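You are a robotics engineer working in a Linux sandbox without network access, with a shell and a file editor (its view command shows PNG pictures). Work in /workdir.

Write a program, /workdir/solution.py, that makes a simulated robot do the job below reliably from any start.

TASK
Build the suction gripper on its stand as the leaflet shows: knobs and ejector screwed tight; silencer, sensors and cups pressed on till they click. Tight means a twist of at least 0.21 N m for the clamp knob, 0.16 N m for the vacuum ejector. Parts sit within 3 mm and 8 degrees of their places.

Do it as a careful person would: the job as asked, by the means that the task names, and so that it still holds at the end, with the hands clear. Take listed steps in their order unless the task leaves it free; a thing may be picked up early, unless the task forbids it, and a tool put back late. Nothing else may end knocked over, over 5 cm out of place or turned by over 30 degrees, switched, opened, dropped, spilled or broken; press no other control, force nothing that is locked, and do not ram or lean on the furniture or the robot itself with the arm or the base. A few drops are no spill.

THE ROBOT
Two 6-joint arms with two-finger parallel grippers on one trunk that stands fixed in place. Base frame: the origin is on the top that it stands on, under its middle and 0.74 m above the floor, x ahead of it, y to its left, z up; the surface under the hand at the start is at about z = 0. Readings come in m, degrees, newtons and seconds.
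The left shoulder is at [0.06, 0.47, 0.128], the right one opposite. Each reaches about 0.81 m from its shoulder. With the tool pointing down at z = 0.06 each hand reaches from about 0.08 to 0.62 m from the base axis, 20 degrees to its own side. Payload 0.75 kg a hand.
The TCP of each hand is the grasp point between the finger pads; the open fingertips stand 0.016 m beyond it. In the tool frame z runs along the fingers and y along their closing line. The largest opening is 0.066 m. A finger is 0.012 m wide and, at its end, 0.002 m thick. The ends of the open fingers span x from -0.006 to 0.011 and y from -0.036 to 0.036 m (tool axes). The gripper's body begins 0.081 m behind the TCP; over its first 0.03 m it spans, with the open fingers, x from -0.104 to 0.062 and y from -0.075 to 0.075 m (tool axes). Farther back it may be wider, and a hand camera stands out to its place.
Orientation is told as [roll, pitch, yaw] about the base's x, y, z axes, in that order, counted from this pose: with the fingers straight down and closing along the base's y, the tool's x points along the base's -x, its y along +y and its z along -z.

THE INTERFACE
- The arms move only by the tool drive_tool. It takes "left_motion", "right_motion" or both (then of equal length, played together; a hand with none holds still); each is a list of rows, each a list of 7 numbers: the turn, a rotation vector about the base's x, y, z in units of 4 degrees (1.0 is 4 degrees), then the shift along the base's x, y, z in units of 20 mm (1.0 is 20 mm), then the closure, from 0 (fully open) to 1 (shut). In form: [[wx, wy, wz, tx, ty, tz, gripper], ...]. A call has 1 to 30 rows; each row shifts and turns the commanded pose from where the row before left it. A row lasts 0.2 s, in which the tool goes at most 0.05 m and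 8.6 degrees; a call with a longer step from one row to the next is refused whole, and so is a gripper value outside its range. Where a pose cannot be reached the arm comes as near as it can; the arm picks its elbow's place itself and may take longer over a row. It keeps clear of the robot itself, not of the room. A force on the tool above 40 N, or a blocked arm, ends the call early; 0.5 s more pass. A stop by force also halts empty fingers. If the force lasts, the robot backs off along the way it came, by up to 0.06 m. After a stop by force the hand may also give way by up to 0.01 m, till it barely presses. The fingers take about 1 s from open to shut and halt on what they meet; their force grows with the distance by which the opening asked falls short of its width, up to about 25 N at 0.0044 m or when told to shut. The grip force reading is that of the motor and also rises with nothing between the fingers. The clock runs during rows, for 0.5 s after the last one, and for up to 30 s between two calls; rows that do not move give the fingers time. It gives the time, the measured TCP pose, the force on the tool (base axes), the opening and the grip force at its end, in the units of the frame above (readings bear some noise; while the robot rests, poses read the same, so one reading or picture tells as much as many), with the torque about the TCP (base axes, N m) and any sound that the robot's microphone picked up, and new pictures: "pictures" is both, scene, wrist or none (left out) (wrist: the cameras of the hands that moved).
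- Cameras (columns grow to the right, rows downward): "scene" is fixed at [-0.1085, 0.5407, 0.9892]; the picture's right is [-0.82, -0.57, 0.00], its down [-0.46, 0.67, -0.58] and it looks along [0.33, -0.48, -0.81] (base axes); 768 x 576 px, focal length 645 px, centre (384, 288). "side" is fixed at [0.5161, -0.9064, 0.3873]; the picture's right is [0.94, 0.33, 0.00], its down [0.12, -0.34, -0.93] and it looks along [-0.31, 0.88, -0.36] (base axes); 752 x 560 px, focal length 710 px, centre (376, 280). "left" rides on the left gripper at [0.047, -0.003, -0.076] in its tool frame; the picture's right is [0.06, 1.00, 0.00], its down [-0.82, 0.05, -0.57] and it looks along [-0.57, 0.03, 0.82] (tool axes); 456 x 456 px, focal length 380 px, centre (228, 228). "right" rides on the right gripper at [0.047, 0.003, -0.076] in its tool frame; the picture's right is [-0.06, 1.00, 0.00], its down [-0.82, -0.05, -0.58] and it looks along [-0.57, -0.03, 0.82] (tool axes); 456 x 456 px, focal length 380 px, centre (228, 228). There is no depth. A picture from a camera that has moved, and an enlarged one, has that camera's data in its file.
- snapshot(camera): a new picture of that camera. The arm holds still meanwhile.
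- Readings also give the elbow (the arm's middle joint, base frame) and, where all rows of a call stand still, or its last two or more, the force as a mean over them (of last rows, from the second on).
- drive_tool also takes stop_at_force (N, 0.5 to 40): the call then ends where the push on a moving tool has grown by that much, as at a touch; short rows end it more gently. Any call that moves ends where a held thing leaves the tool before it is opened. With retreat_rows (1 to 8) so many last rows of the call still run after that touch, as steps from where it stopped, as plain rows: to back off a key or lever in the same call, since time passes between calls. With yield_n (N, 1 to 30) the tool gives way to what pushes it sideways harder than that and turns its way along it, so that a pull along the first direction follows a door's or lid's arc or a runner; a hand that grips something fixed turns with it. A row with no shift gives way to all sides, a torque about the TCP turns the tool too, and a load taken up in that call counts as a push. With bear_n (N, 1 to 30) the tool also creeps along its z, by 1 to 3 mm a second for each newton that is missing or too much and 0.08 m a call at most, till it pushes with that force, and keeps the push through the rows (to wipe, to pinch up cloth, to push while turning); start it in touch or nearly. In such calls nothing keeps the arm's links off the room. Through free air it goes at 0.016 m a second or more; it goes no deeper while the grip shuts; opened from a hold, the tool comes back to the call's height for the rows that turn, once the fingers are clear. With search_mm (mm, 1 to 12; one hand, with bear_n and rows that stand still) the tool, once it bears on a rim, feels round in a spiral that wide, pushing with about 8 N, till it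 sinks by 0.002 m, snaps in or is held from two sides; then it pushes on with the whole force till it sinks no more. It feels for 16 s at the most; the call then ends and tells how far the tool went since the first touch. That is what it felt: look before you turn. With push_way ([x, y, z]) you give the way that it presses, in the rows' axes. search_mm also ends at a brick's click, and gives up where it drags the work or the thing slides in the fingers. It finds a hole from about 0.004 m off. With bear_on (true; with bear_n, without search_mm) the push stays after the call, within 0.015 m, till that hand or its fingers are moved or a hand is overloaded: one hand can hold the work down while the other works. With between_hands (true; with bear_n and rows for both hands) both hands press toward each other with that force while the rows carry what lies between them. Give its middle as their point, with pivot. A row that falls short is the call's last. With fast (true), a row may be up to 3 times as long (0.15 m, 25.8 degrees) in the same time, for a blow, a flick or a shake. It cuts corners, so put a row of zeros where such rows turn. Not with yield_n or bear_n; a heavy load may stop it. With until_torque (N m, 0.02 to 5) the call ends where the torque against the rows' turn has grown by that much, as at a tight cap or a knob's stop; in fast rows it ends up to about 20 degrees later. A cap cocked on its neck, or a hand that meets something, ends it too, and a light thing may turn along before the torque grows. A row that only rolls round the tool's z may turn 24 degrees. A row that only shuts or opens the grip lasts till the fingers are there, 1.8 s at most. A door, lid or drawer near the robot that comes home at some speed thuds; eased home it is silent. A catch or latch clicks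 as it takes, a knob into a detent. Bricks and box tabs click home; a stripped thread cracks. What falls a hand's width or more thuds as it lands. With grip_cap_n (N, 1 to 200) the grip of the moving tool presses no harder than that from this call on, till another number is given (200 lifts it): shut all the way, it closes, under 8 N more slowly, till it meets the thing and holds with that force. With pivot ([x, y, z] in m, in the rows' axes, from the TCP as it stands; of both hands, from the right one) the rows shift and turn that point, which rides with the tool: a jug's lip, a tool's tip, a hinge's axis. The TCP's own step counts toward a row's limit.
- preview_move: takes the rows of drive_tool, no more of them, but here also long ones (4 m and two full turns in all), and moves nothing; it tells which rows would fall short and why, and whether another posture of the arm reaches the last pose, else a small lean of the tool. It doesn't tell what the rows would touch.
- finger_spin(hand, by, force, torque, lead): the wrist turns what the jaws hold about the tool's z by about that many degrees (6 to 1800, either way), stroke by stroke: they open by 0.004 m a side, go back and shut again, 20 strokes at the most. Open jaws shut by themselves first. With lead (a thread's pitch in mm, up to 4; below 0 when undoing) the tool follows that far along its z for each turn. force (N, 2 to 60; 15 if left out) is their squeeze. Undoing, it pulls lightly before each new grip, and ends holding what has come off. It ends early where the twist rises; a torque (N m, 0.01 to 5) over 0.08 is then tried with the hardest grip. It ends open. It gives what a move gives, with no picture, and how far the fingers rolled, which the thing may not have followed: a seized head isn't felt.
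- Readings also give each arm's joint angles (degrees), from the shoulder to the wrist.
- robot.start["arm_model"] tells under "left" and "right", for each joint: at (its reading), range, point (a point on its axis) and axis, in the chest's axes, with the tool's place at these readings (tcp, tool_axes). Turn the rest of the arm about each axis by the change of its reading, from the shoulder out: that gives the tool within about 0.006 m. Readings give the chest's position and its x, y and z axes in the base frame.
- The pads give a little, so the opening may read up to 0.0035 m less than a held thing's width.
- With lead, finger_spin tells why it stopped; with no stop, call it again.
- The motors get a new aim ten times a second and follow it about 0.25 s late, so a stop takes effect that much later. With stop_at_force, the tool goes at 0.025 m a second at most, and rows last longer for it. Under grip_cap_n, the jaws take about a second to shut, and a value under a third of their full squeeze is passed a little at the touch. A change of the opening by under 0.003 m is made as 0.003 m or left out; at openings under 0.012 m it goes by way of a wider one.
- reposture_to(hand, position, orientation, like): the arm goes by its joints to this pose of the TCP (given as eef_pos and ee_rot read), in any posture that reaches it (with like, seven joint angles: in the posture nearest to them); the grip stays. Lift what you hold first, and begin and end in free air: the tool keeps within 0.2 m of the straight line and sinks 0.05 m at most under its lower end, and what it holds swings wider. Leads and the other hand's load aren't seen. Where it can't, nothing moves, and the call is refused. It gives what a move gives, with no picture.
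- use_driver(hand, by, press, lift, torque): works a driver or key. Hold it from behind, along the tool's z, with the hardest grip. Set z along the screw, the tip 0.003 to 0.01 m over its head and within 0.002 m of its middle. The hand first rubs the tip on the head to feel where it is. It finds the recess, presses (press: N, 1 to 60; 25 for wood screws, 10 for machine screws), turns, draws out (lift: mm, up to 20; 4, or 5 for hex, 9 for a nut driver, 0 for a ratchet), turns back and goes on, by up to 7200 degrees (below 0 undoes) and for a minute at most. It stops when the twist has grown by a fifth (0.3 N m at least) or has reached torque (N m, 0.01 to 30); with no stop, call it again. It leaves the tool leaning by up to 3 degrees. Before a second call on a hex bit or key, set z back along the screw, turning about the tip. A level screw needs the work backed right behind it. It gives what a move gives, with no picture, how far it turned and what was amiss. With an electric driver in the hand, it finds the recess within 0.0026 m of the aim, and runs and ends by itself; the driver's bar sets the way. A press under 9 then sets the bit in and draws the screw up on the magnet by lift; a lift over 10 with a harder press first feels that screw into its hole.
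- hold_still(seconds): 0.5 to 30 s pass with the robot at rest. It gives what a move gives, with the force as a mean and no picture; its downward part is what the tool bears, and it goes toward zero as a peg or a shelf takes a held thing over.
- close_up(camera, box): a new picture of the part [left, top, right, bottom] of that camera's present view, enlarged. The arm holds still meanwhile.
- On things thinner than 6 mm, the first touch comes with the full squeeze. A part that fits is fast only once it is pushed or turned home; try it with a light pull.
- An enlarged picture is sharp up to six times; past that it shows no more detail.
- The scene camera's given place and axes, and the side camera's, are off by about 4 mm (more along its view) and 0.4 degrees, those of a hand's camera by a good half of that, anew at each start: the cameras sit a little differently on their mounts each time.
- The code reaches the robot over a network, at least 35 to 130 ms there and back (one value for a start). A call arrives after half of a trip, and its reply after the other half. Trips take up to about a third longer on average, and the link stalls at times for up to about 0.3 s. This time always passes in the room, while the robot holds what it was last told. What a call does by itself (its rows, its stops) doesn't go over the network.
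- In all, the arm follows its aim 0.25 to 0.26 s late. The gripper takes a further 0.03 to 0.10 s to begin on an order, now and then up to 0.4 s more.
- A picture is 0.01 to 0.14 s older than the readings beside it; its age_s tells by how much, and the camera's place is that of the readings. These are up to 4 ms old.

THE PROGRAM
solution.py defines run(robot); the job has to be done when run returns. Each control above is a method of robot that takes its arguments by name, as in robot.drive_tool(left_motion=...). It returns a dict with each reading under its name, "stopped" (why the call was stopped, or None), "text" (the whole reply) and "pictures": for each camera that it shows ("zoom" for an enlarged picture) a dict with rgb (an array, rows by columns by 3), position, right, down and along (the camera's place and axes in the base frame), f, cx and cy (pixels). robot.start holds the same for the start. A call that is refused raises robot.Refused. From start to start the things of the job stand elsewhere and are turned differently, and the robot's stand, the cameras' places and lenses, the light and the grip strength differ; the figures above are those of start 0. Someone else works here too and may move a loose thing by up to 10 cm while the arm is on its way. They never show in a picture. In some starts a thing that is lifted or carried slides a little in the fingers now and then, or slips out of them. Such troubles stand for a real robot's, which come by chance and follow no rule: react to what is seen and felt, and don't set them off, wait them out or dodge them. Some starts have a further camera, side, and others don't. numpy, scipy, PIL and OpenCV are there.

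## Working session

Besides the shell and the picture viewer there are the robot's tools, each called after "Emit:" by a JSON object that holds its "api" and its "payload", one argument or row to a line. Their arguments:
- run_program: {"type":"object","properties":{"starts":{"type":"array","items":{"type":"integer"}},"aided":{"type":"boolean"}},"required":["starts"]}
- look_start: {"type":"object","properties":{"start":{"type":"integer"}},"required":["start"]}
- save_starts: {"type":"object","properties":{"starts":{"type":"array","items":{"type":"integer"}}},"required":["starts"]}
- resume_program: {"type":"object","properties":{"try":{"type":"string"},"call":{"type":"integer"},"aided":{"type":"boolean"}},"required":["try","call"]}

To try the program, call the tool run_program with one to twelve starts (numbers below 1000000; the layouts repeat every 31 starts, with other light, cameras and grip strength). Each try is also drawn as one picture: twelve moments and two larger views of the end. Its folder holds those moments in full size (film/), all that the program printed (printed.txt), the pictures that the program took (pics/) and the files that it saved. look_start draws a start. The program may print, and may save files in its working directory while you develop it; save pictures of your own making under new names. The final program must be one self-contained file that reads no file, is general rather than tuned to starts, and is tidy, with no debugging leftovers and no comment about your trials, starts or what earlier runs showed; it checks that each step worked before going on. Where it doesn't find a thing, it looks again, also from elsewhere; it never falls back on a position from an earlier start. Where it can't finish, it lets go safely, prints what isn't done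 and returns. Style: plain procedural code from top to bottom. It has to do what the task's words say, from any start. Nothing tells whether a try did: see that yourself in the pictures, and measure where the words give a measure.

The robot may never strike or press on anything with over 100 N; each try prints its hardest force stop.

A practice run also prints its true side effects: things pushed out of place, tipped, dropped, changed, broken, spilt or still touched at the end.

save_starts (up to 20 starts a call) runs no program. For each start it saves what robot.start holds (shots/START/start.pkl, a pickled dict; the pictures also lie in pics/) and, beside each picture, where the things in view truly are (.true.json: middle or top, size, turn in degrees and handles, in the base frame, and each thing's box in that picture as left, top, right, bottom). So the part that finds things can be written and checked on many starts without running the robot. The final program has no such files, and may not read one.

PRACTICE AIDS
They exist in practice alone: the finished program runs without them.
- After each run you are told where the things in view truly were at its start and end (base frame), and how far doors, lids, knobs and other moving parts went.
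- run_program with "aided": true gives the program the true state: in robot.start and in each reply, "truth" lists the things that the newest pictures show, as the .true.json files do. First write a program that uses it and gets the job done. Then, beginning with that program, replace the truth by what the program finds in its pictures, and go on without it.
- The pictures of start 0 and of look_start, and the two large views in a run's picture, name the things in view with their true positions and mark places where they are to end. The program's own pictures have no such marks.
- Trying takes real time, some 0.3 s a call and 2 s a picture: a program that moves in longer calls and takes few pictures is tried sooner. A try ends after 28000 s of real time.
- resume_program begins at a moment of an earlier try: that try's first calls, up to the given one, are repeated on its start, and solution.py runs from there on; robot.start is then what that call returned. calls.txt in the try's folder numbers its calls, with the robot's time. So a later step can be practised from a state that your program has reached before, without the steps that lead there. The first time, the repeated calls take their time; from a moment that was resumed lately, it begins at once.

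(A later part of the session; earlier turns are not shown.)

```bash
cd /workdir; wc -l src/*.py dev/*.py; cat src/a_kin.py src/b_shape.py
```

```text
   123 src/a_kin.py
   106 src/b_shape.py
   161 src/c_fit.py
    51 src/d_models.py
    86 src/e_parts.py
    84 src/f_room.py
   226 src/g_move.py
   237 src/h_look.py
   228 src/i_find.py
    87 src/j_survey.py
   234 src/k_plan.py
   139 src/l_pick.py
    85 src/m_seat.py
    18 dev/an2.py
     9 dev/an3.py
    24 dev/an4.py
    28 dev/an5.py
    25 dev/an6.py
    13 dev/an7.py
    31 dev/an8.py
    10 dev/cal1.py
    17 dev/cal2.py
    23 dev/cal3.py
    40 dev/cal4.py
    17 dev/cal5.py
    22 dev/cal6.py
    16 dev/col.py
    26 dev/det1.py
    15 dev/det2.py
    33 dev/det3.py
    28 dev/dims.py
    38 dev/exp2.py
    35 dev/exp3.py
     7 dev/exp4.py
    25 dev/exp5.py
    15 dev/exp6.py
    28 dev/exp7.py
    41 dev/exp_base.py
    27 dev/fake.py
    27 dev/fingerfit.py
    34 dev/fingerfit2.py
    39 dev/fixtures.py
    31 dev/hook.py
    47 dev/kinfit.py
    16 dev/lib.py
    15 dev/mont.py
    45 dev/parts1.py
    27 dev/parts2.py
    11 dev/parts3.py
    16 dev/parts4.py
    38 dev/plan1.py
    43 dev/runlog.py
    13 dev/show.py
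    34 dev/standfit.py
    22 dev/standfit2.py
    22 dev/stats.py
    12 dev/table.py
    14 dev/util.py
  2964 total
import time
import numpy as np
import cv2
from scipy.spatial.transform import Rotation

DEG = np.pi / 180
MM = 0.001
EX, EY, EZ = np.eye(3)
SIDES = ("left", "right")
PAIR = (1, -1)

S = {}    # all that the program knows about the robot and the room


# ---------------------------------------------------------------- poses (4 x 4 matrices, metres)

def unit(v):
    return v / max(np.linalg.norm(v), 1e-12)


def turn(rotvec):
    return cv2.Rodrigues(np.asarray(rotvec, float))[0]


def rotvec(R):
    return Rotation.from_matrix(R[:3, :3]).as_rotvec()


def rot_y(a):
    c, s = np.cos(a), np.sin(a)
    return np.array([[c, 0, s], [0, 1, 0], [-s, 0, c]])


def rot_z(a):
    c, s = np.cos(a), np.sin(a)
    return np.array([[c, -s, 0], [s, c, 0], [0, 0, 1]])


def pose(p=(0, 0, 0), R=None):
    T = np.eye(4)
    T[:3, 3] = p
    if R is not None:
        T[:3, :3] = R
    return T


def inv(T):
    return pose(-T[:3, :3].T @ T[:3, 3], T[:3, :3].T)


def apply(T, P):
    return np.asarray(P, float) @ T[:3, :3].T + T[:3, 3]


def shifted(T, d):
    return pose(T[:3, 3] + d, T[:3, :3])


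def wrap(a):
    return (a + np.pi) % (2 * np.pi) - np.pi


def angle(a, b):
    return float(np.arccos(np.clip(unit(a) @ unit(b), -1, 1)))


def between(A, B, s):
    return pose(A[:3, 3] + s * (B[:3, 3] - A[:3, 3]), turn(s * rotvec(B[:3, :3] @ A[:3, :3].T)) @ A[:3, :3])


DOWN = np.diag([-1.0, 1.0, -1.0])

# ---------------------------------------------------------------- arm kinematics

SHOULDER = {"left": np.array([0.06, 0.47, 0.128]), "right": np.array([0.06, -0.47, 0.128])}
UPPER, FORE, HAND, CRANK = 0.30594, 0.3, 0.1998, np.arctan(0.2)
Q_LOW = np.array([-175, -104, 2, -175, -105, -175]) * DEG
Q_HIGH = np.array([175, 70, 178, 175, 126, 175]) * DEG


def arm_points(q):
    """Elbow and wrist centre, from the shoulder."""
    out = np.array([np.cos(q[0]), np.sin(q[0]), 0])
    elbow = UPPER * (np.sin(q[1] + CRANK) * out + np.cos(q[1] + CRANK) * EZ)
    return elbow, elbow + FORE * (np.sin(q[1] + q[2]) * out + np.cos(q[1] + q[2]) * EZ)


def arm_pose(q):
    R = rot_z(q[0]) @ rot_y(q[1] + q[2]) @ rot_z(q[3]) @ rot_y(q[4]) @ rot_z(q[5])
    return pose(arm_points(q)[1] + HAND * R[:, 2], R)


def arm_angles(T):
    """Joint angles for a tool pose given from the shoulder (elbow up, wrist bent down), or None beyond reach."""
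    w = T[:3, 3] - HAND * T[:3, 2]
    r, d = np.hypot(w[0], w[1]), np.linalg.norm(w)
    if not 0.05 < d < UPPER + FORE - 1e-4:
        return None
    upper = np.arctan2(r, w[2]) - np.arccos((UPPER ** 2 + d * d - FORE ** 2) / (2 * UPPER * d))
    fore = np.arctan2(r - UPPER * np.sin(upper), w[2] - UPPER * np.cos(upper))
    waist = np.arctan2(w[1], w[0])
    W = (rot_z(waist) @ rot_y(fore)).T @ T[:3, :3]
    return np.array([waist, upper - CRANK, fore - upper + CRANK, np.arctan2(W[1, 2], W[0, 2]),
                     np.arccos(np.clip(W[2, 2], -1, 1)), np.arctan2(W[2, 1], -W[2, 0])])


def forward(side, q):
    """The true tool pose at true joint angles."""
    return S["base"][side] @ arm_pose(q)


def inverse(side, T):
    return arm_angles(inv(S["base"][side]) @ T)


def read_pose(reply, side):
    R = Rotation.from_euler("xyz", reply[side + "_ee_rot"], degrees=True).as_matrix()
    return pose(reply[side + "_eef_pos"], R @ DOWN)


def read_angles(side, T):
    """The motors' angles behind a tool pose as the robot tells it."""
    return arm_angles(shifted(T, -SHOULDER[side]))

# ---------------------------------------------------------------- shapes (given in mm)

def lathe(colour, profile, x=0, y=0):
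    """A turned body: (z, radius) corners from the bottom up."""
    out = [("ring", x, y, z, r) for z, r in profile if r > 0]
    return out + [("cone", x, y, a[0], b[0], a[1], b[1], colour)
                  for a, b in zip(profile, profile[1:]) if b[0] > a[0]]


def rod(colour, z0, z1, r, x=0, y=0):
    return lathe(colour, [(z0, r), (z1, r)], x, y)


def loop(corners):
    return [("line", *a, *b) for a, b in zip(corners, corners[1:] + corners[:1])]


def star(z, r, swell, corners, x=0, phase=0.0):
    """A closed line round an axis, with six lobes if it swells."""
    return loop([(x + (r + swell * np.cos(6 * a)) * np.cos(a), (r + swell * np.cos(6 * a)) * np.sin(a), z)
                 for a in phase + np.arange(corners) * 2 * np.pi / corners])


def oblong(z, hx, hy, x=0, y=0):
    return loop([(x - hx, y - hy, z), (x + hx, y - hy, z), (x + hx, y + hy, z), (x - hx, y + hy, z)])


def block(colour, z0, z1, hx, hy, x=0, y=0):
    posts = [("line", x + a, y + b, z0, x + a, y + b, z1) for a in (-hx, hx) for b in (-hy, hy)]
    return [("box", x, y, z0, z1, hx, hy, colour)] + oblong(z0, hx, hy, x, y) + oblong(z1, hx, hy, x, y) + posts


def shape(items):
    model = {}
    for kind, n in (("cone", 6), ("box", 6), ("ring", 4), ("line", 6)):
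        model[kind] = np.array([i[1:n + 1] for i in items if i[0] == kind], float).reshape(-1, n) * MM
    model["colour"] = [i[7] for kind in ("cone", "box") for i in items if i[0] == kind]
    circle = np.c_[np.cos(np.arange(16) * np.pi / 8), np.sin(np.arange(16) * np.pi / 8)]
    square = np.sign(circle + 1e-3)
    model["hulls"] = np.array([np.vstack([np.c_[(x, y) + circle * r, np.full(16, z)] for z, r in ((z0, r0), (z1, r1))])
                               for x, y, z0, z1, r0, r1 in model["cone"]]
                              + [np.vstack([np.c_[(x, y) + square * (hx, hy), np.full(16, z)] for z in (z0, z1)])
                                 for x, y, z0, z1, hx, hy in model["box"]]).reshape(-1, 32, 3)
    corners = np.vstack([model["hulls"].reshape(-1, 3), model["line"].reshape(-1, 3)])
    model["middle"] = (corners.min(0) + corners.max(0)) / 2
    model["radius"] = np.linalg.norm(corners - model["middle"], axis=1).max()
    return model


def spread(lengths, step, least):
    """Sample evenly along several edges: each sample's edge and its fraction along it."""
    n = np.clip(np.ceil(lengths / step - 0.013), least, 60).astype(int)
    edge = np.repeat(np.arange(len(n)), n)
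    return edge, (np.arange(n.sum()) - np.repeat(np.cumsum(n) - n, n) + 0.5) / n[edge]


def outline(model, eye, step):
    """Points and tangents on all edges and contours of a shape, as seen from the eye."""
    x, y, z0, z1, r0, r1 = model["cone"].T
    dx, dy = eye[0] - x, eye[1] - y
    graze = (r0 + (r1 - r0) * (eye[2] - z0) / (z1 - z0)) / np.maximum(np.hypot(dx, dy), 1e-9)
    lines = [model["line"]]
    for sign in (1, -1):
        a = np.arctan2(dy, dx) + sign * np.arccos(np.clip(graze, -1, 1))
        c, s = np.cos(a), np.sin(a)
        lines.append(np.c_[x + r0 * c, y + r0 * s, z0, x + r1 * c, y + r1 * s, z1][abs(graze) < 0.98])
    lines = np.vstack(lines)
    span = lines[:, 3:] - lines[:, :3]
    e, s = spread(np.linalg.norm(span, axis=1), step, 1)
    ring, a = spread(2 * np.pi * model["ring"][:, 3], step, 8)
    ring, a = model["ring"][ring], 2 * np.pi * a
    P = np.vstack([lines[e, :3] + (0.04 + 0.92 * s)[:, None] * span[e],
                   ring[:, :3] + ring[:, 3:] * np.c_[np.cos(a), np.sin(a), 0 * a]])
    T = np.vstack([span[e], np.c_[-np.sin(a), np.cos(a), 0 * a]])
    return P, T / np.linalg.norm(T, axis=1, keepdims=True)


def slab(origin, way, low, high):
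    with np.errstate(divide="ignore", invalid="ignore"):
        a, b = (low - origin) / way, (high - origin) / way
    return np.minimum(a, b), np.maximum(a, b)


def hidden(model, eye, P, grow=-0.1 * MM):
    """Which points the shape hides from the eye."""
    D = (P - eye).astype(np.float32)
    dx, dy, dz = D[:, :1], D[:, 1:2], D[:, 2:] + np.float32(1e-9)
    out = np.zeros(len(P), bool)
    if len(model["cone"]):
        x, y, z0, z1, r0, r1 = (model["cone"] - [eye[0], eye[1], eye[2], eye[2], -grow, -grow]).T.astype(np.float32)
        t0, t1 = slab(0, dz, z0 - grow / 2, z1 + grow / 2)
        t0, t1 = np.maximum(t0, 0), np.minimum(t1, 1)
        k = (r1 - r0) / (z1 - z0)
        r, dr = r0 - k * z0, k * dz
        a = dx * dx + dy * dy - dr * dr
        nearest = np.clip((dx * x + dy * y + r * dr) / np.where(abs(a) < 1e-12, 1e-12, a), t0, t1)
        inside = [(t * dx - x) ** 2 + (t * dy - y) ** 2 < (r + t * dr) ** 2 for t in (t0, t1, nearest)]
        out |= ((t0 < t1) & (inside[0] | inside[1] | inside[2])).any(1)
    if len(model["box"]):
        x, y, z0, z1, hx, hy = (model["box"] + [0, 0, -grow, grow, grow, grow]).T
        spans = slab(eye[0], dx, x - hx, x + hx), slab(eye[1], dy, y - hy, y + hy), slab(eye[2], dz, z0, z1)
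        t0 = np.maximum(np.maximum(spans[0][0], spans[1][0]), np.maximum(spans[2][0], 0))
        out |= (t0 < np.minimum(np.minimum(spans[0][1], spans[1][1]), np.minimum(spans[2][1], 1))).any(1)
    return out
```

```bash
cd /workdir; cat src/c_fit.py src/d_models.py
```

```text
# ---------------------------------------------------------------- fitting shapes to pictures

def project(view, P):
    """Pixels (as array indices) and depths of points."""
    Q = (np.atleast_2d(P) - view["T"][:3, 3]) @ view["T"][:3, :3]
    depth = np.maximum(Q[:, 2], 1e-3)
    return Q[:, :2] / depth[:, None] * view["f"] + view["c"], depth


def sight(view, px):
    """The line of sight through pixels, scaled to unit depth."""
    px = (np.atleast_2d(px) - view["c"]) / view["f"]
    return np.c_[px, np.ones(len(px))] @ view["T"][:3, :3].T


def on_level(view, px, z):
    way = sight(view, px)
    return view["T"][:3, 3] + way * ((z - view["T"][2, 3]) / np.minimum(way[:, 2], -1e-3))[:, None]


def in_sight(view, px, margin=3):
    h, w = view["free"].shape
    ok = (px[:, 0] > margin) & (px[:, 0] < w - 1 - margin) & (px[:, 1] > margin) & (px[:, 1] < h - 1 - margin)
    ok[ok] = view["free"][px[ok, 1].round().astype(int), px[ok, 0].round().astype(int)] > 0
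    return ok


def seen_edges(view, model, T, others=(), gap=5):
    """Visible edge samples of a shape at pose T, about gap pixels apart, in the shape's frame."""
    eye = apply(inv(T), view["T"][:3, 3])
    P, along = outline(model, eye, gap * np.linalg.norm(eye) / view["f"])
    keep = in_sight(view, project(view, apply(T, P))[0])
    P, along = P[keep], along[keep]
    keep = ~hidden(model, eye, P)
    for other, place in others:
        back = inv(place)
        keep[keep] = ~hidden(other, apply(back, view["T"][:3, 3]), apply(back @ T, P[keep]), 0.7 * MM)
    return P[keep], along[keep]


def edge_normals(view, T, P, along):
    px = project(view, apply(T, P))[0]
    way = project(view, apply(T, P + 1e-4 * along))[0] - px
    way /= np.maximum(np.linalg.norm(way, axis=1, keepdims=True), 1e-9)
    return px, np.c_[-way[:, 1], way[:, 0]]


def find_edges(view, px, normal, reach):
    """For each sample the likeliest picture edge along its normal: offset and strength (0 to 1)."""
    half = int(np.ceil(2.2 * reach)) + 2
    s = np.arange(-half, half + 1, dtype=np.float32)
    profile = 0
    for aside in (-1.3, 0, 1.3):
        x = px[:, :1] + aside * normal[:, 1:] + s * normal[:, :1]
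        y = px[:, 1:] - aside * normal[:, :1] + s * normal[:, 1:]
        profile = profile + cv2.remap(view["tone"], x.astype(np.float32), y.astype(np.float32), cv2.INTER_LINEAR,
                                      borderMode=cv2.BORDER_REPLICATE)
    slope = np.sqrt((((profile[:, 2:] - profile[:, :-2]) / 6) ** 2).sum(2))
    mid = slope[:, 1:-1]
    strength = np.clip((mid - view["grain"]) / (mid + 6), 0, 1) * ((mid >= slope[:, :-2]) & (mid > slope[:, 2:]))
    best = np.argmax(strength ** 2 * np.exp(-0.5 * (s[2:-2] / reach) ** 2), axis=1)
    row = np.arange(len(px))
    a, b, c = slope[row, best], slope[row, best + 1], slope[row, best + 2]
    return s[2:-2][best] + np.clip(0.5 * (a - c) / np.minimum(a - 2 * b + c, -1e-6), -0.5, 0.5), strength[row, best]


def belief(centre, shift, spin, axes=np.eye(3)):
    """How far a pose may be off: mm along and degrees about the given axes, turning about centre."""
    rows = np.zeros((6, 6))
    rows[:3, :3] = axes.T / (np.ones(3) * shift * MM)[:, None]
    rows[3:, 3:] = axes.T / (np.ones(3) * spin * DEG)[:, None]
    return np.asarray(centre, float), rows.T @ rows


def nudged(T, centre, x):
    R = turn(x[3:])
    return pose(centre + x[:3] + R @ (T[:3, 3] - centre), R @ T[:3, :3])


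def fit(views, model, start, prior, others=(), reaches=(5, 3, 2, 1.2, 1.2), mean=None):
    """Pull a shape's edges onto the pictures' edges. Gives the pose, how well it agrees (0 to 1),
    the number of samples and the information matrix."""
    centre, info = prior
    mean = start if mean is None else mean
    R = start[:3, :3] @ mean[:3, :3].T
    x = np.r_[start[:3, 3] - centre - R @ (mean[:3, 3] - centre), rotvec(R)]
    T, agree, count, H = start, 0, 0, info
    for reach in reaches:
        found = []
        for view in views:
            P, along = seen_edges(view, model, T, others)
            if len(P) > 3:
                px, normal = edge_normals(view, T, P, along)
                offset, strength = find_edges(view, px, normal, reach)
                found.append((view, P, px + offset[:, None] * normal, normal, strength))
        if not found:
            return T, 0, 0, info
        for _ in range(3):
            H, g, good = info.copy(), -info @ x, []
            for view, P, target, normal, strength in found:
                W = apply(T, P)
                px, depth = project(view, W)
                miss = ((target - px) * normal).sum(1)
                slope = np.c_[normal * view["f"], -((px - view["c"]) * normal).sum(1)] / depth[:, None]
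                slope = slope @ view["T"][:3, :3].T
                J = np.c_[slope, np.cross(W - centre - x[:3], slope)]
                weight = strength / (1 + (miss / (0.6 * reach)) ** 2) ** 2 / (0.5 + 0.5 * reach) ** 2
                H += J.T @ (J * weight[:, None])
                g += J.T @ (weight * miss)
                good.append(np.minimum(2 * strength, 1) * np.exp(-0.5 * (miss / 1.0) ** 2))
            x = x + np.linalg.solve(H, g)
            T = nudged(mean, centre, x)
        good = np.concatenate(good)
        agree, count = good.mean(), len(good)
    return T, agree, count, H


def edge_maps(view):
    """Blurred edge strength in eight directions, at half size."""
    if "maps" not in view:
        small = cv2.pyrDown(view["tone"])
        gx, gy = cv2.Sobel(small, -1, 1, 0, scale=0.125), cv2.Sobel(small, -1, 0, 1, scale=0.125)
        xx, xy, yy = (gx * gx).sum(2), (gx * gy).sum(2), (gy * gy).sum(2)
        size, angle = np.sqrt(xx + yy), 0.5 * np.arctan2(2 * xy, xx - yy)
        size = np.clip((size - view["grain"]) / (size + 8), 0, 1) * (view["free"][::2, ::2] > 0)
        view["maps"] = np.array([cv2.GaussianBlur(size * (np.cos(angle - k * np.pi / 8) ** 8 - 0.2), (0, 0), 0.8)
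                                 for k in range(8)], np.float32)
    return view["maps"]


def slide(view, model, T, radius, others=(), keep=1):
    """Shift a shape across the picture to where its edges match best: a list of (score, pose)."""
    P, along = seen_edges(view, model, T, others, gap=8)
    if len(P) < 8:
        return []
    pick = np.linspace(0, len(P) - 1, min(len(P), 260)).astype(int)
    px, normal = edge_normals(view, T, P[pick], along[pick])
    r = int(radius / 2) + 1
    maps = np.pad(edge_maps(view), ((0, 0), (r, r), (r, r)))
    score = np.zeros((2 * r + 1, 2 * r + 1), np.float32)
    way = np.round(np.arctan2(normal[:, 1], normal[:, 0]) * 8 / np.pi).astype(int) % 8
    for (u, v), k in zip(np.round(px / 2).astype(int), way):
        score += maps[k, v:v + 2 * r + 1, u:u + 2 * r + 1]
    middle = apply(T, P.mean(0))
    at, depth = project(view, middle)
    out = []
    for _ in range(keep):
        v, u = np.unravel_index(score.argmax(), score.shape)
        step = (sight(view, at + [2 * (u - r), 2 * (v - r)]) - sight(view, at))[0] * depth[0]
        out.append((score[v, u] / len(px), shifted(T, step)))
        cv2.circle(score, (int(u), int(v)), 4, -1e3, -1)
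    return out


def tone_of(rgb):
    """Brightness and two colour differences, and the grain of their gradients."""
    tone = cv2.transform(rgb.astype(np.float32), np.array([[0.3, 0.5, 0.2], [0.8, -0.8, 0], [0.4, 0.4, -0.8]]))
    tone = cv2.GaussianBlur(tone, (0, 0), 0.6)
    return tone, 0.6 * float(np.median(np.linalg.norm(tone[::3, 2::3] - tone[::3, :-2:3], axis=2))) + 0.3


# ---------------------------------------------------------------- the fixtures, the parts and the hand (mm)

STAND = shape(
    block("grey", 0, 12, 79.1, 124.1) + rod("black", 12, 35.1, 30.9) + block("white", 11, 12.2, 6.6, 60, -68, 0)[:1] + oblong(12.2, 6.6, 60, -68, 0)
    + [i for s in PAIR for i in lathe("steel", [(35.1, 3.9), (44, 3.9), (46.1, 2.5)], 0, 21 * s)
       + block("black", 12, 35.8, 14.8, 9.8, 0, 85 * s)]
    + [i for s in PAIR for t in PAIR for i in rod("black", 12, 55.5, 6.8, 58 * t, 85 * s)
       + [("ring", 68 * t, 113 * s, 12.8, 4.5)]])
TRAY = shape(
    block("wood", 0, 14, 90, 120) + [("ring", 81 * t, 111 * s, 15, 4.5) for s in PAIR for t in PAIR]
    + [i for y in (-90, -30, 30, 90) for i in rod("steel", 14, 20, 2.7, -65, y) + rod("steel", 14, 22, 4.2, 0, y)]
    + rod("steel", 14, 19.3, 2.7, 65, 30) + rod("steel", 14, 20.4, 4, 65, 90)
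    + [("ring", 65, y, 14, 5.75) for y in (-90, -30)])
LEAFLET = shape(loop([(0, -209, 2), (0, 209, 2), (150.6, 209, 262.3), (150.6, -209, 262.3)]))
LEAFLET_BULK = [(shape(block("white", 0, 302, 6, 211, 5, 0)), pose(R=rot_y(30 * DEG))),
                (shape(block("white", 0, 12, 110, 211, 115, 0) + block("white", 0, 110, 60, 211, 135, 0)), pose())]
TRUNK = shape(rod("robot", 0, 45, 56) + rod("robot", 45, 110, 46) + rod("robot", 110, 800, 30, -8, 0)
              + [i for s in PAIR for i in rod("robot", 0, 12, 104, 60, 470 * s) + rod("robot", 12, 78, 56, 60, 470 * s)
                 + rod("robot", 78, 160, 42, 60, 470 * s) + block("robot", 0, 45, 80, 52, -60, 470 * s)])


def finger_edges(width):
    return shape([line for s in PAIR for y in [s * width / MM / 2] for line in (
        ("line", 9, y, 16, -1.4, y, 16), ("line", 9, y, 16, 17.4, y + 2.24 * s, -12),
        ("line", -1.4, y, 16, -10.4, y + 2.24 * s, -12))])


def finger_corners(width, s):
    corners = np.array([(9, 0, 16), (-1.4, 0, 16), (9, 2, 16), (23, 5, -36), (25, 5, -46), (25, 22, -46),
                        (19, 18, -24), (-27, 5, -40), (-27, 22, -40), (-20, 5, -75), (20, 5, -60), (20, 22, -60)])
    return (corners * MM + [0, width / 2, 0]) * [1, s, 1]


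def finger_cloud():
    """Points on one finger, y counted from its gripping face."""
    points = []
    for back in (0, 3, 6, 10, 14, 19, 25, 32, 40, 48, 56, 66, 78, 90):
        low, high = (-1.4 - 0.45 * back, 9 + 0.28 * back) if back < 60 else (-27, 27) if back < 70 else (-20, 20)
        for x in np.linspace(low, high, 4 if back < 12 else 6):
            points += [(x, 0.08 * min(back, 60), 16 - back), (x, min(1.5 + 0.42 * back, 23), 16 - back)]
    return np.array(points) * MM


FINGER = finger_cloud()
PALM = np.array([(x, y, -92, 12) for x in (-8, 8) for y in range(-66, 67, 12)]
                + [(x, y, -101, 6) for x in (-30, 30) for y in range(-60, 61, 15)]
                + [(52, 0, -84, 14), (38, 0, -93, 8), (-8, 0, -130, 36), (-8, 0, -165, 36), (0, 0, -200, 40)]
                + [(x, y, z, 11) for x, z in ((-101, -112), (-109, -126), (-86, -122), (-72, -133), (-55, -142))
                   for y in (-15, 0, 15)]) * MM
```

```bash
cd /workdir; cat src/e_parts.py src/f_room.py src/g_move.py
```

```text
def spots(model, colour):
    """Points spread over those faces of a shape that have one colour."""
    points = []
    for hull, paint in zip(model["hulls"], model["colour"]):
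        low, high = hull[:16:2], hull[16::2]
        if paint == colour:
            points += [0.7 * low + 0.3 * high, 0.3 * low + 0.7 * high]
            points += [end.mean(0) + s * (end - end.mean(0)) for end in (low, high) for s in (0.55, 0.8)]
    return np.unique(np.vstack(points).round(6), axis=0) if points else np.zeros((0, 3))


def part_kind(items, count, colour, rests, width, holds, entry, bulk=None, spins=None):
    """A kind of part. It stands on z = 0 as it is built in; rests are the tilts at which it can lie (degrees);
    a hold is (lean of the fingers against its axis, height on the axis, depth from the fingertips);
    entry is how far it goes onto its seat; spins are the turns about its axis that leave it the same."""
    model = shape(items)
    bulk = shape(bulk) if bulk else model
    return {"model": model, "bulk": bulk, "skin": outline(bulk, np.ones(3), 6 * MM)[0], "count": count,
            "spots": {paint: spots(bulk, paint) for paint in (colour, "brass")}, "colour": colour,
            "rests": np.array(rests) * DEG, "width": width * MM, "entry": entry * MM, "spins": spins,
            "holds": [(lean * DEG, height * MM, depth * MM) for leans, height, depths in holds
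                      for lean in sorted({s * a for a in leans for s in PAIR}) for depth in depths]}


KINDS = {
    "spine": part_kind(
        block("white", 0, 20, 15, 108) + lathe("steel", [(20, 4.5), (31.3, 4.5), (32, 3.8)])
        + [i for s in PAIR for i in lathe("steel", [(20, 3.95), (45, 3.95), (46, 2.95)], 0, 85 * s)
           + [("ring", 0, 44 * s, 20, 5)] + block("white", 20, 24.9, 15, 2.45, 0, 67.5 * s)
           + block("white", 20, 24.9, 15, 2.45, 0, 102.5 * s)],
        1, "white", [0], 30, [((0, 15, 30), 12, (8, 5))], 10, spins=(np.pi / 2, -np.pi / 2)),
    "cross arm": part_kind(
        block("blue", 0, 12, 73, 13) + [("ring", 0, 0, 12, 4.45)]
        + [i for x in (-58, 58) for i in lathe("steel", [(16, 4.95), (41.9, 4.95), (43, 3.85)], x)
           + lathe("brass", [(43, 3.5), (49.7, 3.5), (51, 2.35)], x) + [("cone", x, 0, 12, 16, 8.2, 8.2, "steel")]
           + star(12, 9.4, 0, 6, x, np.pi / 6) + star(16, 9.4, 0, 6, x, np.pi / 6)],
        2, "blue", [0], 26, [((0,), 10, (6,)), ((15,), 10, (4.7,)), ((30,), 10, (4,))], 26, spins=(0, np.pi)),
    "knob": part_kind(
        rod("brass", 0, 9.5, 8.1) + star(9.5, 14, 1.04, 36) + star(18.5, 14, 1.04, 36) + star(20, 12.6, 1.04, 36)
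        + [("ring", 0, 0, 20, 4.75), ("cone", 0, 0, 9.5, 18.5, 12.9, 12.9, "black")]
        + [("cone", 11.4 * np.cos(a), 11.4 * np.sin(a), 9.5, 18.5, 3.6, 3.6, "black") for a in np.arange(6) * np.pi / 3],
        2, "black", [0, 54, 90, 180], 29, [((0,), 14, (8, 5)), ((25, 45), 14, (6, 4)), ((135,), 13, (2.5,))], 14,
        bulk=rod("brass", 0, 9.5, 8.1) + rod("black", 9.5, 20, 15)),
    "ejector": part_kind(
        lathe("red", [(0, 13.9), (14.4, 13.9), (29.3, 13.9), (30, 13.2)]) + [("ring", 0, 0, 0, 5.5)]
        + lathe("brass", [(30, 3.5), (37, 3.5), (38, 2.6)]),
        1, "red", [90, 0], 28, [((0,), 20, (11, 6)), ((40, 45, 50, 90), 16, (8, 5))], 12),
    "silencer": part_kind(
        lathe("white", [(0, 9), (22, 9), (24, 7)]) + [("ring", 0, 0, 0, 4.7)],
        1, "white", [90, 0, 180], 18, [((0, 20), 15, (8, 5)), ((45, 52, 60, 90, 135), 14, (5, 3.5))], 8),
    "sensor": part_kind(
        lathe("brass", [(0, 3.7), (1.3, 5), (11, 5)]) + rod("steel", 11, 41, 8)
        + lathe("orange", [(41, 8), (52, 8), (53, 7)])[1:],
        2, "orange", [90], 16, [((0, 20), 44, (9,)), ((45, 52, 60), 41, (4.5, 3.5)), ((70, 90, 110), 30, (4.5,))], 11),
    "spring": part_kind(
        rod("yellow", 1.5, 24.5, 8.45) + [("ring", 0, 0, z, 5.3) for z in (0.5, 25.5)],
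        4, "yellow", [0, 90], 17, [((0, 20, 35), 16, (9, 5)), ((45, 52, 60, 90), 14, (4.5, 3.5))], 35,
        bulk=rod("yellow", 0, 26, 8.6)),
    "cup": part_kind(
        lathe("green", [(0, 8.7), (10, 9), (12, 15), (14, 16), (16.1, 14.3), (24, 17.5)]) + [("ring", 0, 0, 0, 4.6)],
        4, "green", [0, 59, 82, 180], 34, [((0, 15, 30, 45, 60), 19, (9, 6)), ((90, 135), 17, (2.5,))], 8),
}


def middle(part):
    return apply(part["T"], KINDS[part["kind"]]["model"]["middle"])


def tilt_of(T):
    return angle(T[:3, 2], EZ)


def level_at(p):
    """The height of what lies under a point: the stand's plate, the tray or the table."""
    for T, half, top in ((S["stand"], (0.08, 0.125), 0.012), (S["tray"], (0.09, 0.12), 0.014)):
        if (abs(apply(inv(T), p)[:2]) < half).all():
            return top
    return 0.0


def resting(kind, p, yaw, tilt):
    """The pose of a part that lies with its middle over a point."""
    R = rot_z(yaw) @ rot_y(tilt)
    centre = R @ KINDS[kind]["model"]["middle"]
    return pose((p[0] - centre[0], p[1] - centre[1], level_at(p) - (KINDS[kind]["skin"] @ R[2]).min()), R)

# ---------------------------------------------------------------- clearances

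def fixtures():
    return [(STAND, S["stand"]), (TRAY, S["tray"])]


def furniture():
    return [(TRUNK, pose())] + [(model, S["leaflet"] @ T) for model, T in LEAFLET_BULK]


def placed_shape(part):
    return KINDS[part["kind"]]["bulk"], part["T"]


def solids(things):
    """All cones and boxes of some placed shapes: centres, axes, half sizes, roundness and reach."""
    centres, axes, halves, rounds = [], [], [], []
    for model, T in things:
        for rows, is_round in ((model["cone"], True), (model["box"], False)):
            half = rows[:, 4:].max(1, initial=0)[:, None] * [1, 1] if is_round else rows[:, 4:]
            centres.append(apply(T, np.c_[rows[:, :2], rows[:, 2:4].mean(1)]))
            halves.append(np.c_[half, (rows[:, 3] - rows[:, 2]) / 2])
            axes += [T[:3, :3]] * len(rows)
            rounds += [is_round] * len(rows)
    centres, axes, halves = np.vstack(centres), np.array(axes), np.vstack(halves)
    return centres, axes, halves, np.array(rounds), np.einsum("mij,mj->mi", abs(axes), halves)


def others_than(*but):
    """The parts that are not in a hand, except the given ones."""
    return [p for p in S["parts"] if all(p is not b for b in (*but, *S["held"].values()))]


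def room(*but, more=()):
    """Everything that a hand has to keep off, except the given parts."""
    return solids(fixtures() + furniture() + [placed_shape(p) for p in [*others_than(*but), *more]])


def distance(space, P, radius=0.0, far=0.03):
    """The least gap between balls round the points P and the solids of a room."""
    centres, axes, halves, rounds, reach = space
    pad = far + np.max(radius)
    near = ((centres + reach > P.min(0) - pad) & (centres - reach < P.max(0) + pad)).all(1)
    if not near.any():
        return far
    local = abs((P[None] - centres[near, None]) @ axes[near])
    out = local - halves[near, None]
    rings = rounds[near]
    out[rings, :, 0] = np.hypot(local[rings, :, 0], local[rings, :, 1]) - halves[near][rings, :1]
    out[rings, :, 1] = -1
    gaps = np.sqrt((np.maximum(out, 0) ** 2).sum(2)) + np.minimum(out.max(2), 0)
    return min(far, float((gaps - radius).min()))


def finger_points(width):
    one = FINGER + [0, width / 2, 0]
    return np.vstack([one, one * [1, -1, 1]])


def finger_gap(space, T, width):
    return distance(space, apply(T, finger_points(width)))


def body_gap(space, side, T, q):
    """The least gap of the hand's body and the forearm to the room, the table, the upper arm and the other hand."""
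    elbow, wrist = apply(S["base"][side], arm_points(q))
    palm, radius = apply(T, PALM[:, :3]), PALM[:, 3]
    forearm = wrist + np.linspace(0.15, 1, 7)[:, None] * (elbow - wrist)
    upper = SHOULDER[side] + np.linspace(0.15, 0.7, 6)[:, None] * (elbow - SHOULDER[side])
    other = apply(S["at"]["left" if side == "right" else "right"], [[0, 0, -0.11]])
    return min(distance(space, palm, radius), distance(space, forearm, 0.035), (palm[:, 2] - radius).min(),
               (np.linalg.norm(palm[:, None] - upper, axis=2) - radius[:, None]).min() - 0.03,
               (np.linalg.norm(palm - other, axis=1) - radius).min() - 0.13)


def reach(side, T, spare=3 * DEG):
    """Joint angles for a true tool pose, if the arm gets there with room to spare."""
    q = inverse(side, T)
    if q is None or q[2] < 29 * DEG or q[4] < 18 * DEG:
        return None
    read = q - S["offsets"][side]
    return q if (read > Q_LOW + spare).all() and (read < Q_HIGH - spare).all() else None


# ---------------------------------------------------------------- moving the arms

OPEN = 0.066
SLACK = np.array([0.12, 0.68, 0.33, 0.08, 0.14, 0.16]) * DEG    # how far each joint trails its command, by friction


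def call(name, **arguments):
    reply = getattr(S["robot"], name)(**arguments)
    if "left_eef_pos" in reply:
        S["reply"] = reply
        for side in SIDES:
            q = read_angles(side, read_pose(reply, side))
            S["q"][side] = S["q"][side] if q is None else q
        update_hands()
    return reply


def update_hands():
    S["at"] = {side: forward(side, S["q"][side] + S["offsets"][side]) for side in SIDES}
    for side, part in S["held"].items():
        if part:
            part["T"] = S["at"][side] @ part["in_hand"]


def opening(side):
    return S["reply"][side + "_grip_width"]


def row(A, B, side):
    return [float(v) for v in (*rotvec(B[:3, :3] @ A[:3, :3].T) / (4 * DEG), *(B[:3, 3] - A[:3, 3]) / 0.02,
                               S["closure"][side])]


def rows_to(A, B, side):
    n = int(max(np.linalg.norm(B[:3, 3] - A[:3, 3]) / 0.049, np.linalg.norm(rotvec(B @ inv(A))) / (8.5 * DEG))) + 1
    return [row(between(A, B, i / n), between(A, B, (i + 1) / n), side) for i in range(n)]


def command(q, lead):
    """The pose to ask for, so that the soft joints come to rest at these readings."""
    T = arm_pose(q)
    swung = rot_z(q[0]) @ rot_y(q[1] + q[2])
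    droop = [np.cross(axis, T[:3, 2])[2] for axis in (swung[:, 1], swung[:, 2], swung @ rot_z(q[3])[:, 1])]
    fore = np.sin(q[1] + q[2])
    sag = [0, 0.4 * droop[0] - 1.22 * np.sin(q[1] + CRANK) - 0.36 * fore, -0.39 * fore, 0.43 * droop[1],
           0.38 * droop[2], 0]
    return arm_pose(q + np.array(sag) * DEG + SLACK * lead)


def drive(side, rows, **options):
    """Play rows on one arm. Raises an error if the hand loses what it holds."""
    reply = call("drive_tool", **{side + "_motion": rows}, **options)
    if reply["stopped"]:
        S["lead"][side], S["aim"][side] = np.zeros(6), S["q"][side]
    part = S["held"][side]
    if part and S["closure"][side] == 1 and opening(side) < 0.4 * KINDS[part["kind"]]["width"]:
        S["held"][side] = None
        lose(part)
        raise RuntimeError("the %s slipped out of the hand" % part["kind"])
    return reply


def follow(side, path, rest=0, **options):
    """Drive along true joint angles, leading each joint by what its friction takes."""
    begin = S["q"][side]
    scatter = 0.3 * np.clip(S["aim"][side] - begin, -0.3 * DEG, 0.3 * DEG)
    lead = S["lead"][side].copy()
    rows, before, aim = [], begin, command(begin + scatter, lead)
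    for q in path:
        q = q - S["offsets"][side]
        lead = np.clip(lead + (q - before) / (0.25 * DEG + 0.3 * SLACK), -1, 1)
        ahead = command(q, lead)
        rows += rows_to(aim, ahead, side)
        before, aim = q, ahead
    rows += [row(aim, aim, side)] * rest
    S["aim"][side] = before
    pictures = options.pop("pictures", None)
    while rows:
        now, rows = (rows, []) if len(rows) <= 30 else (rows[:26], rows[26:])
        wanted = {"pictures": pictures} if pictures and not rows else {}
        reply = drive(side, now, **options, **wanted)
        if reply["stopped"]:
            raise RuntimeError("the %s arm was stopped: %s" % (side, reply["stopped"]))
    stuck = abs(S["q"][side] - begin) < 0.08 * DEG
    S["lead"][side] = np.where(stuck, np.clip(lead + (before - S["q"][side]) / SLACK, -1, 1), lead)
    return reply


def eased(n):
    s = np.arange(1, n + 1) / n
    return 0.6 * s + 0.2 * (1 - np.cos(np.pi * s))


def swing(side, q0, q1):
    """An even path in joint space."""
    samples = [forward(side, q0 + s * (q1 - q0)) for s in np.linspace(0, 1, 5)]
    n = max(max(np.linalg.norm(b[:3, 3] - a[:3, 3]) / 0.036, np.linalg.norm(rotvec(b @ inv(a))) / (6.5 * DEG))
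            for a, b in zip(samples, samples[1:]))
    return [q0 + s * (q1 - q0) for s in eased(int(4 * n) + 1)]


def line(side, A, B, pace=0.02):
    """Joint angles along a straight line, or None if some of it is out of reach."""
    n = int(max(np.linalg.norm(B[:3, 3] - A[:3, 3]) / pace, np.linalg.norm(rotvec(B @ inv(A))) / (5 * DEG))) + 1
    path = [inverse(side, between(A, B, s)) for s in eased(n)]
    if any(q is None for q in path) or abs(np.diff([inverse(side, A)] + path, axis=0)).max() > 0.6:
        return None
    return path


def straight(side, T, pace=0.02, **options):
    path = line(side, S["at"][side], T, pace)
    if path is None:
        raise RuntimeError("a straight move is out of reach")
    return follow(side, path, **options)


def miss(side, T, point=(0.004, 0, 0.016)):
    return apply(T, point) - apply(S["at"][side], point)


def settle(side, T, within=0.5 * MM, point=(0.004, 0, 0.016), tries=4):
    """Correct the hand's pose in small steps till a point of it is in place."""
    for _ in range(tries):
        if np.linalg.norm(miss(side, T, point)) < within and np.linalg.norm(rotvec(T @ inv(S["at"][side]))) < 0.7 * DEG:
            return
        straight(side, T, 0.004)


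def path_gap(space, side, path, width):
    held = S["held"][side]
    gap = 1.0
    for q in path:
        T = forward(side, q)
        gap = min(gap, body_gap(space, side, T, q), finger_gap(space, T, width), T[2, 3] - 0.016)
        if held:
            points = apply(T @ held["in_hand"], KINDS[held["kind"]]["skin"])
            gap = min(gap, distance(space, points), points[:, 2].min())
        if gap < 0:
            break
    return gap


def raised(side, q, height, most=0.57):
    """The same wrist angles with the wrist at least so high, drawn in as far as that needs."""
    T = forward(side, q)
    out = (T[:3, 3] - HAND * T[:3, 2] - SHOULDER[side])
    rise = max(height - T[2, 3], 0)
    radius = np.hypot(*out[:2])
    inward = radius - np.clip(radius, 0.22, min(most, np.sqrt(max(0.585 ** 2 - (out[2] + rise) ** 2, 0.05))))
    up = inverse(side, shifted(T, rise * EZ - inward * unit(out * [1, 1, 0])))
    if up is None:
        return q
    up[3:] = np.where(abs(up[3:] - q[3:]) > 1, q[3:], up[3:])
    return np.clip(up, Q_LOW + S["offsets"][side] + 2 * DEG, Q_HIGH + S["offsets"][side] - 2 * DEG)


def route(side, goal, space):
    """The lowest way through free air to some joint angles."""
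    here = S["q"][side] + S["offsets"][side]
    width = max(opening(side), OPEN * (1 - S["closure"][side]))
    wanted = min(0.018, 0.75 * min(path_gap(space, side, [q], width) for q in (here, goal)))
    ways = [[]]
    for most in (0.57, 0.45, 0.33):
        for height in (0.11, 0.15, 0.19, 0.24):
            a, b = raised(side, here, height, most), raised(side, goal, height, most)
            ways += [[a], [b], [a, b], [a, np.r_[a[:3], b[3:]], b], [a, np.r_[b[:3], a[3:]], b]]
    best = None
    for vias in ways:
        stops = [here] + vias + [goal]
        path = [q for a, b in zip(stops, stops[1:]) if abs(a - b).max() > 1e-6 for q in swing(side, a, b)] or [goal]
        gap = path_gap(space, side, path, width)
        if gap >= wanted:
            return path
        if best is None or gap > best[0]:
            best = gap, path
    if best[0] < min(wanted, 0.004):
        raise RuntimeError("no clear way for the %s arm" % side)
    return best[1]


def travel(side, T, **options):
    park("left" if side == "right" else "right")
    S["busy"] = side
    return follow(side, route(side, inverse(side, T), room()), **options)


def set_opening(side, width):
    S["closure"][side] = float(np.clip(1 - width / OPEN, 0, 1))


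def grip(side, width, **options):
    set_opening(side, width)
    return drive(side, [row(pose(), pose(), side)], **options)


def roll(side, by, step=23 * DEG, **options):
    """Turn the hand about its own axis. Gives the angle turned and whether the turn was stopped."""
    begin, n = S["q"][side][5], int(abs(by) / step) + 1
    one = row(pose(), pose(R=turn(arm_pose(S["q"][side])[:3, 2] * by / n)), side)
    stopped = drive(side, [one] * n, **options)["stopped"]
    S["aim"][side] = S["q"][side]
    return S["q"][side][5] - begin, bool(stopped)


def push(side, way, force, **options):
    """Bear on something along a true direction."""
    q = inverse(side, shifted(S["at"][side], 0.004 * way)) - S["offsets"][side]
    told_way = unit(arm_pose(q)[:3, 3] - arm_pose(S["q"][side])[:3, 3])
    reply = drive(side, [row(pose(), pose(), side)] * options.pop("rows", 2), bear_n=force,
                  push_way=told_way.tolist(), **options)
    S["lead"][side], S["aim"][side] = np.zeros(6), S["q"][side]
    return reply


def tool_pose(p, yaw=0.0, tilt=0.0):
    """Fingers down, then leant so that the camera's side comes down, then turned about the vertical."""
    return pose(p, rot_z(yaw) @ rot_y(-tilt) @ DOWN)


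def park(side):
    T = tool_pose(SHOULDER[side] + [0.27, 0.04 if side == "left" else -0.04, 0.14])
    if np.linalg.norm(S["at"][side][:3, 3] - T[:3, 3]) > 0.04:
        follow(side, route(side, inverse(side, T), room()))
```

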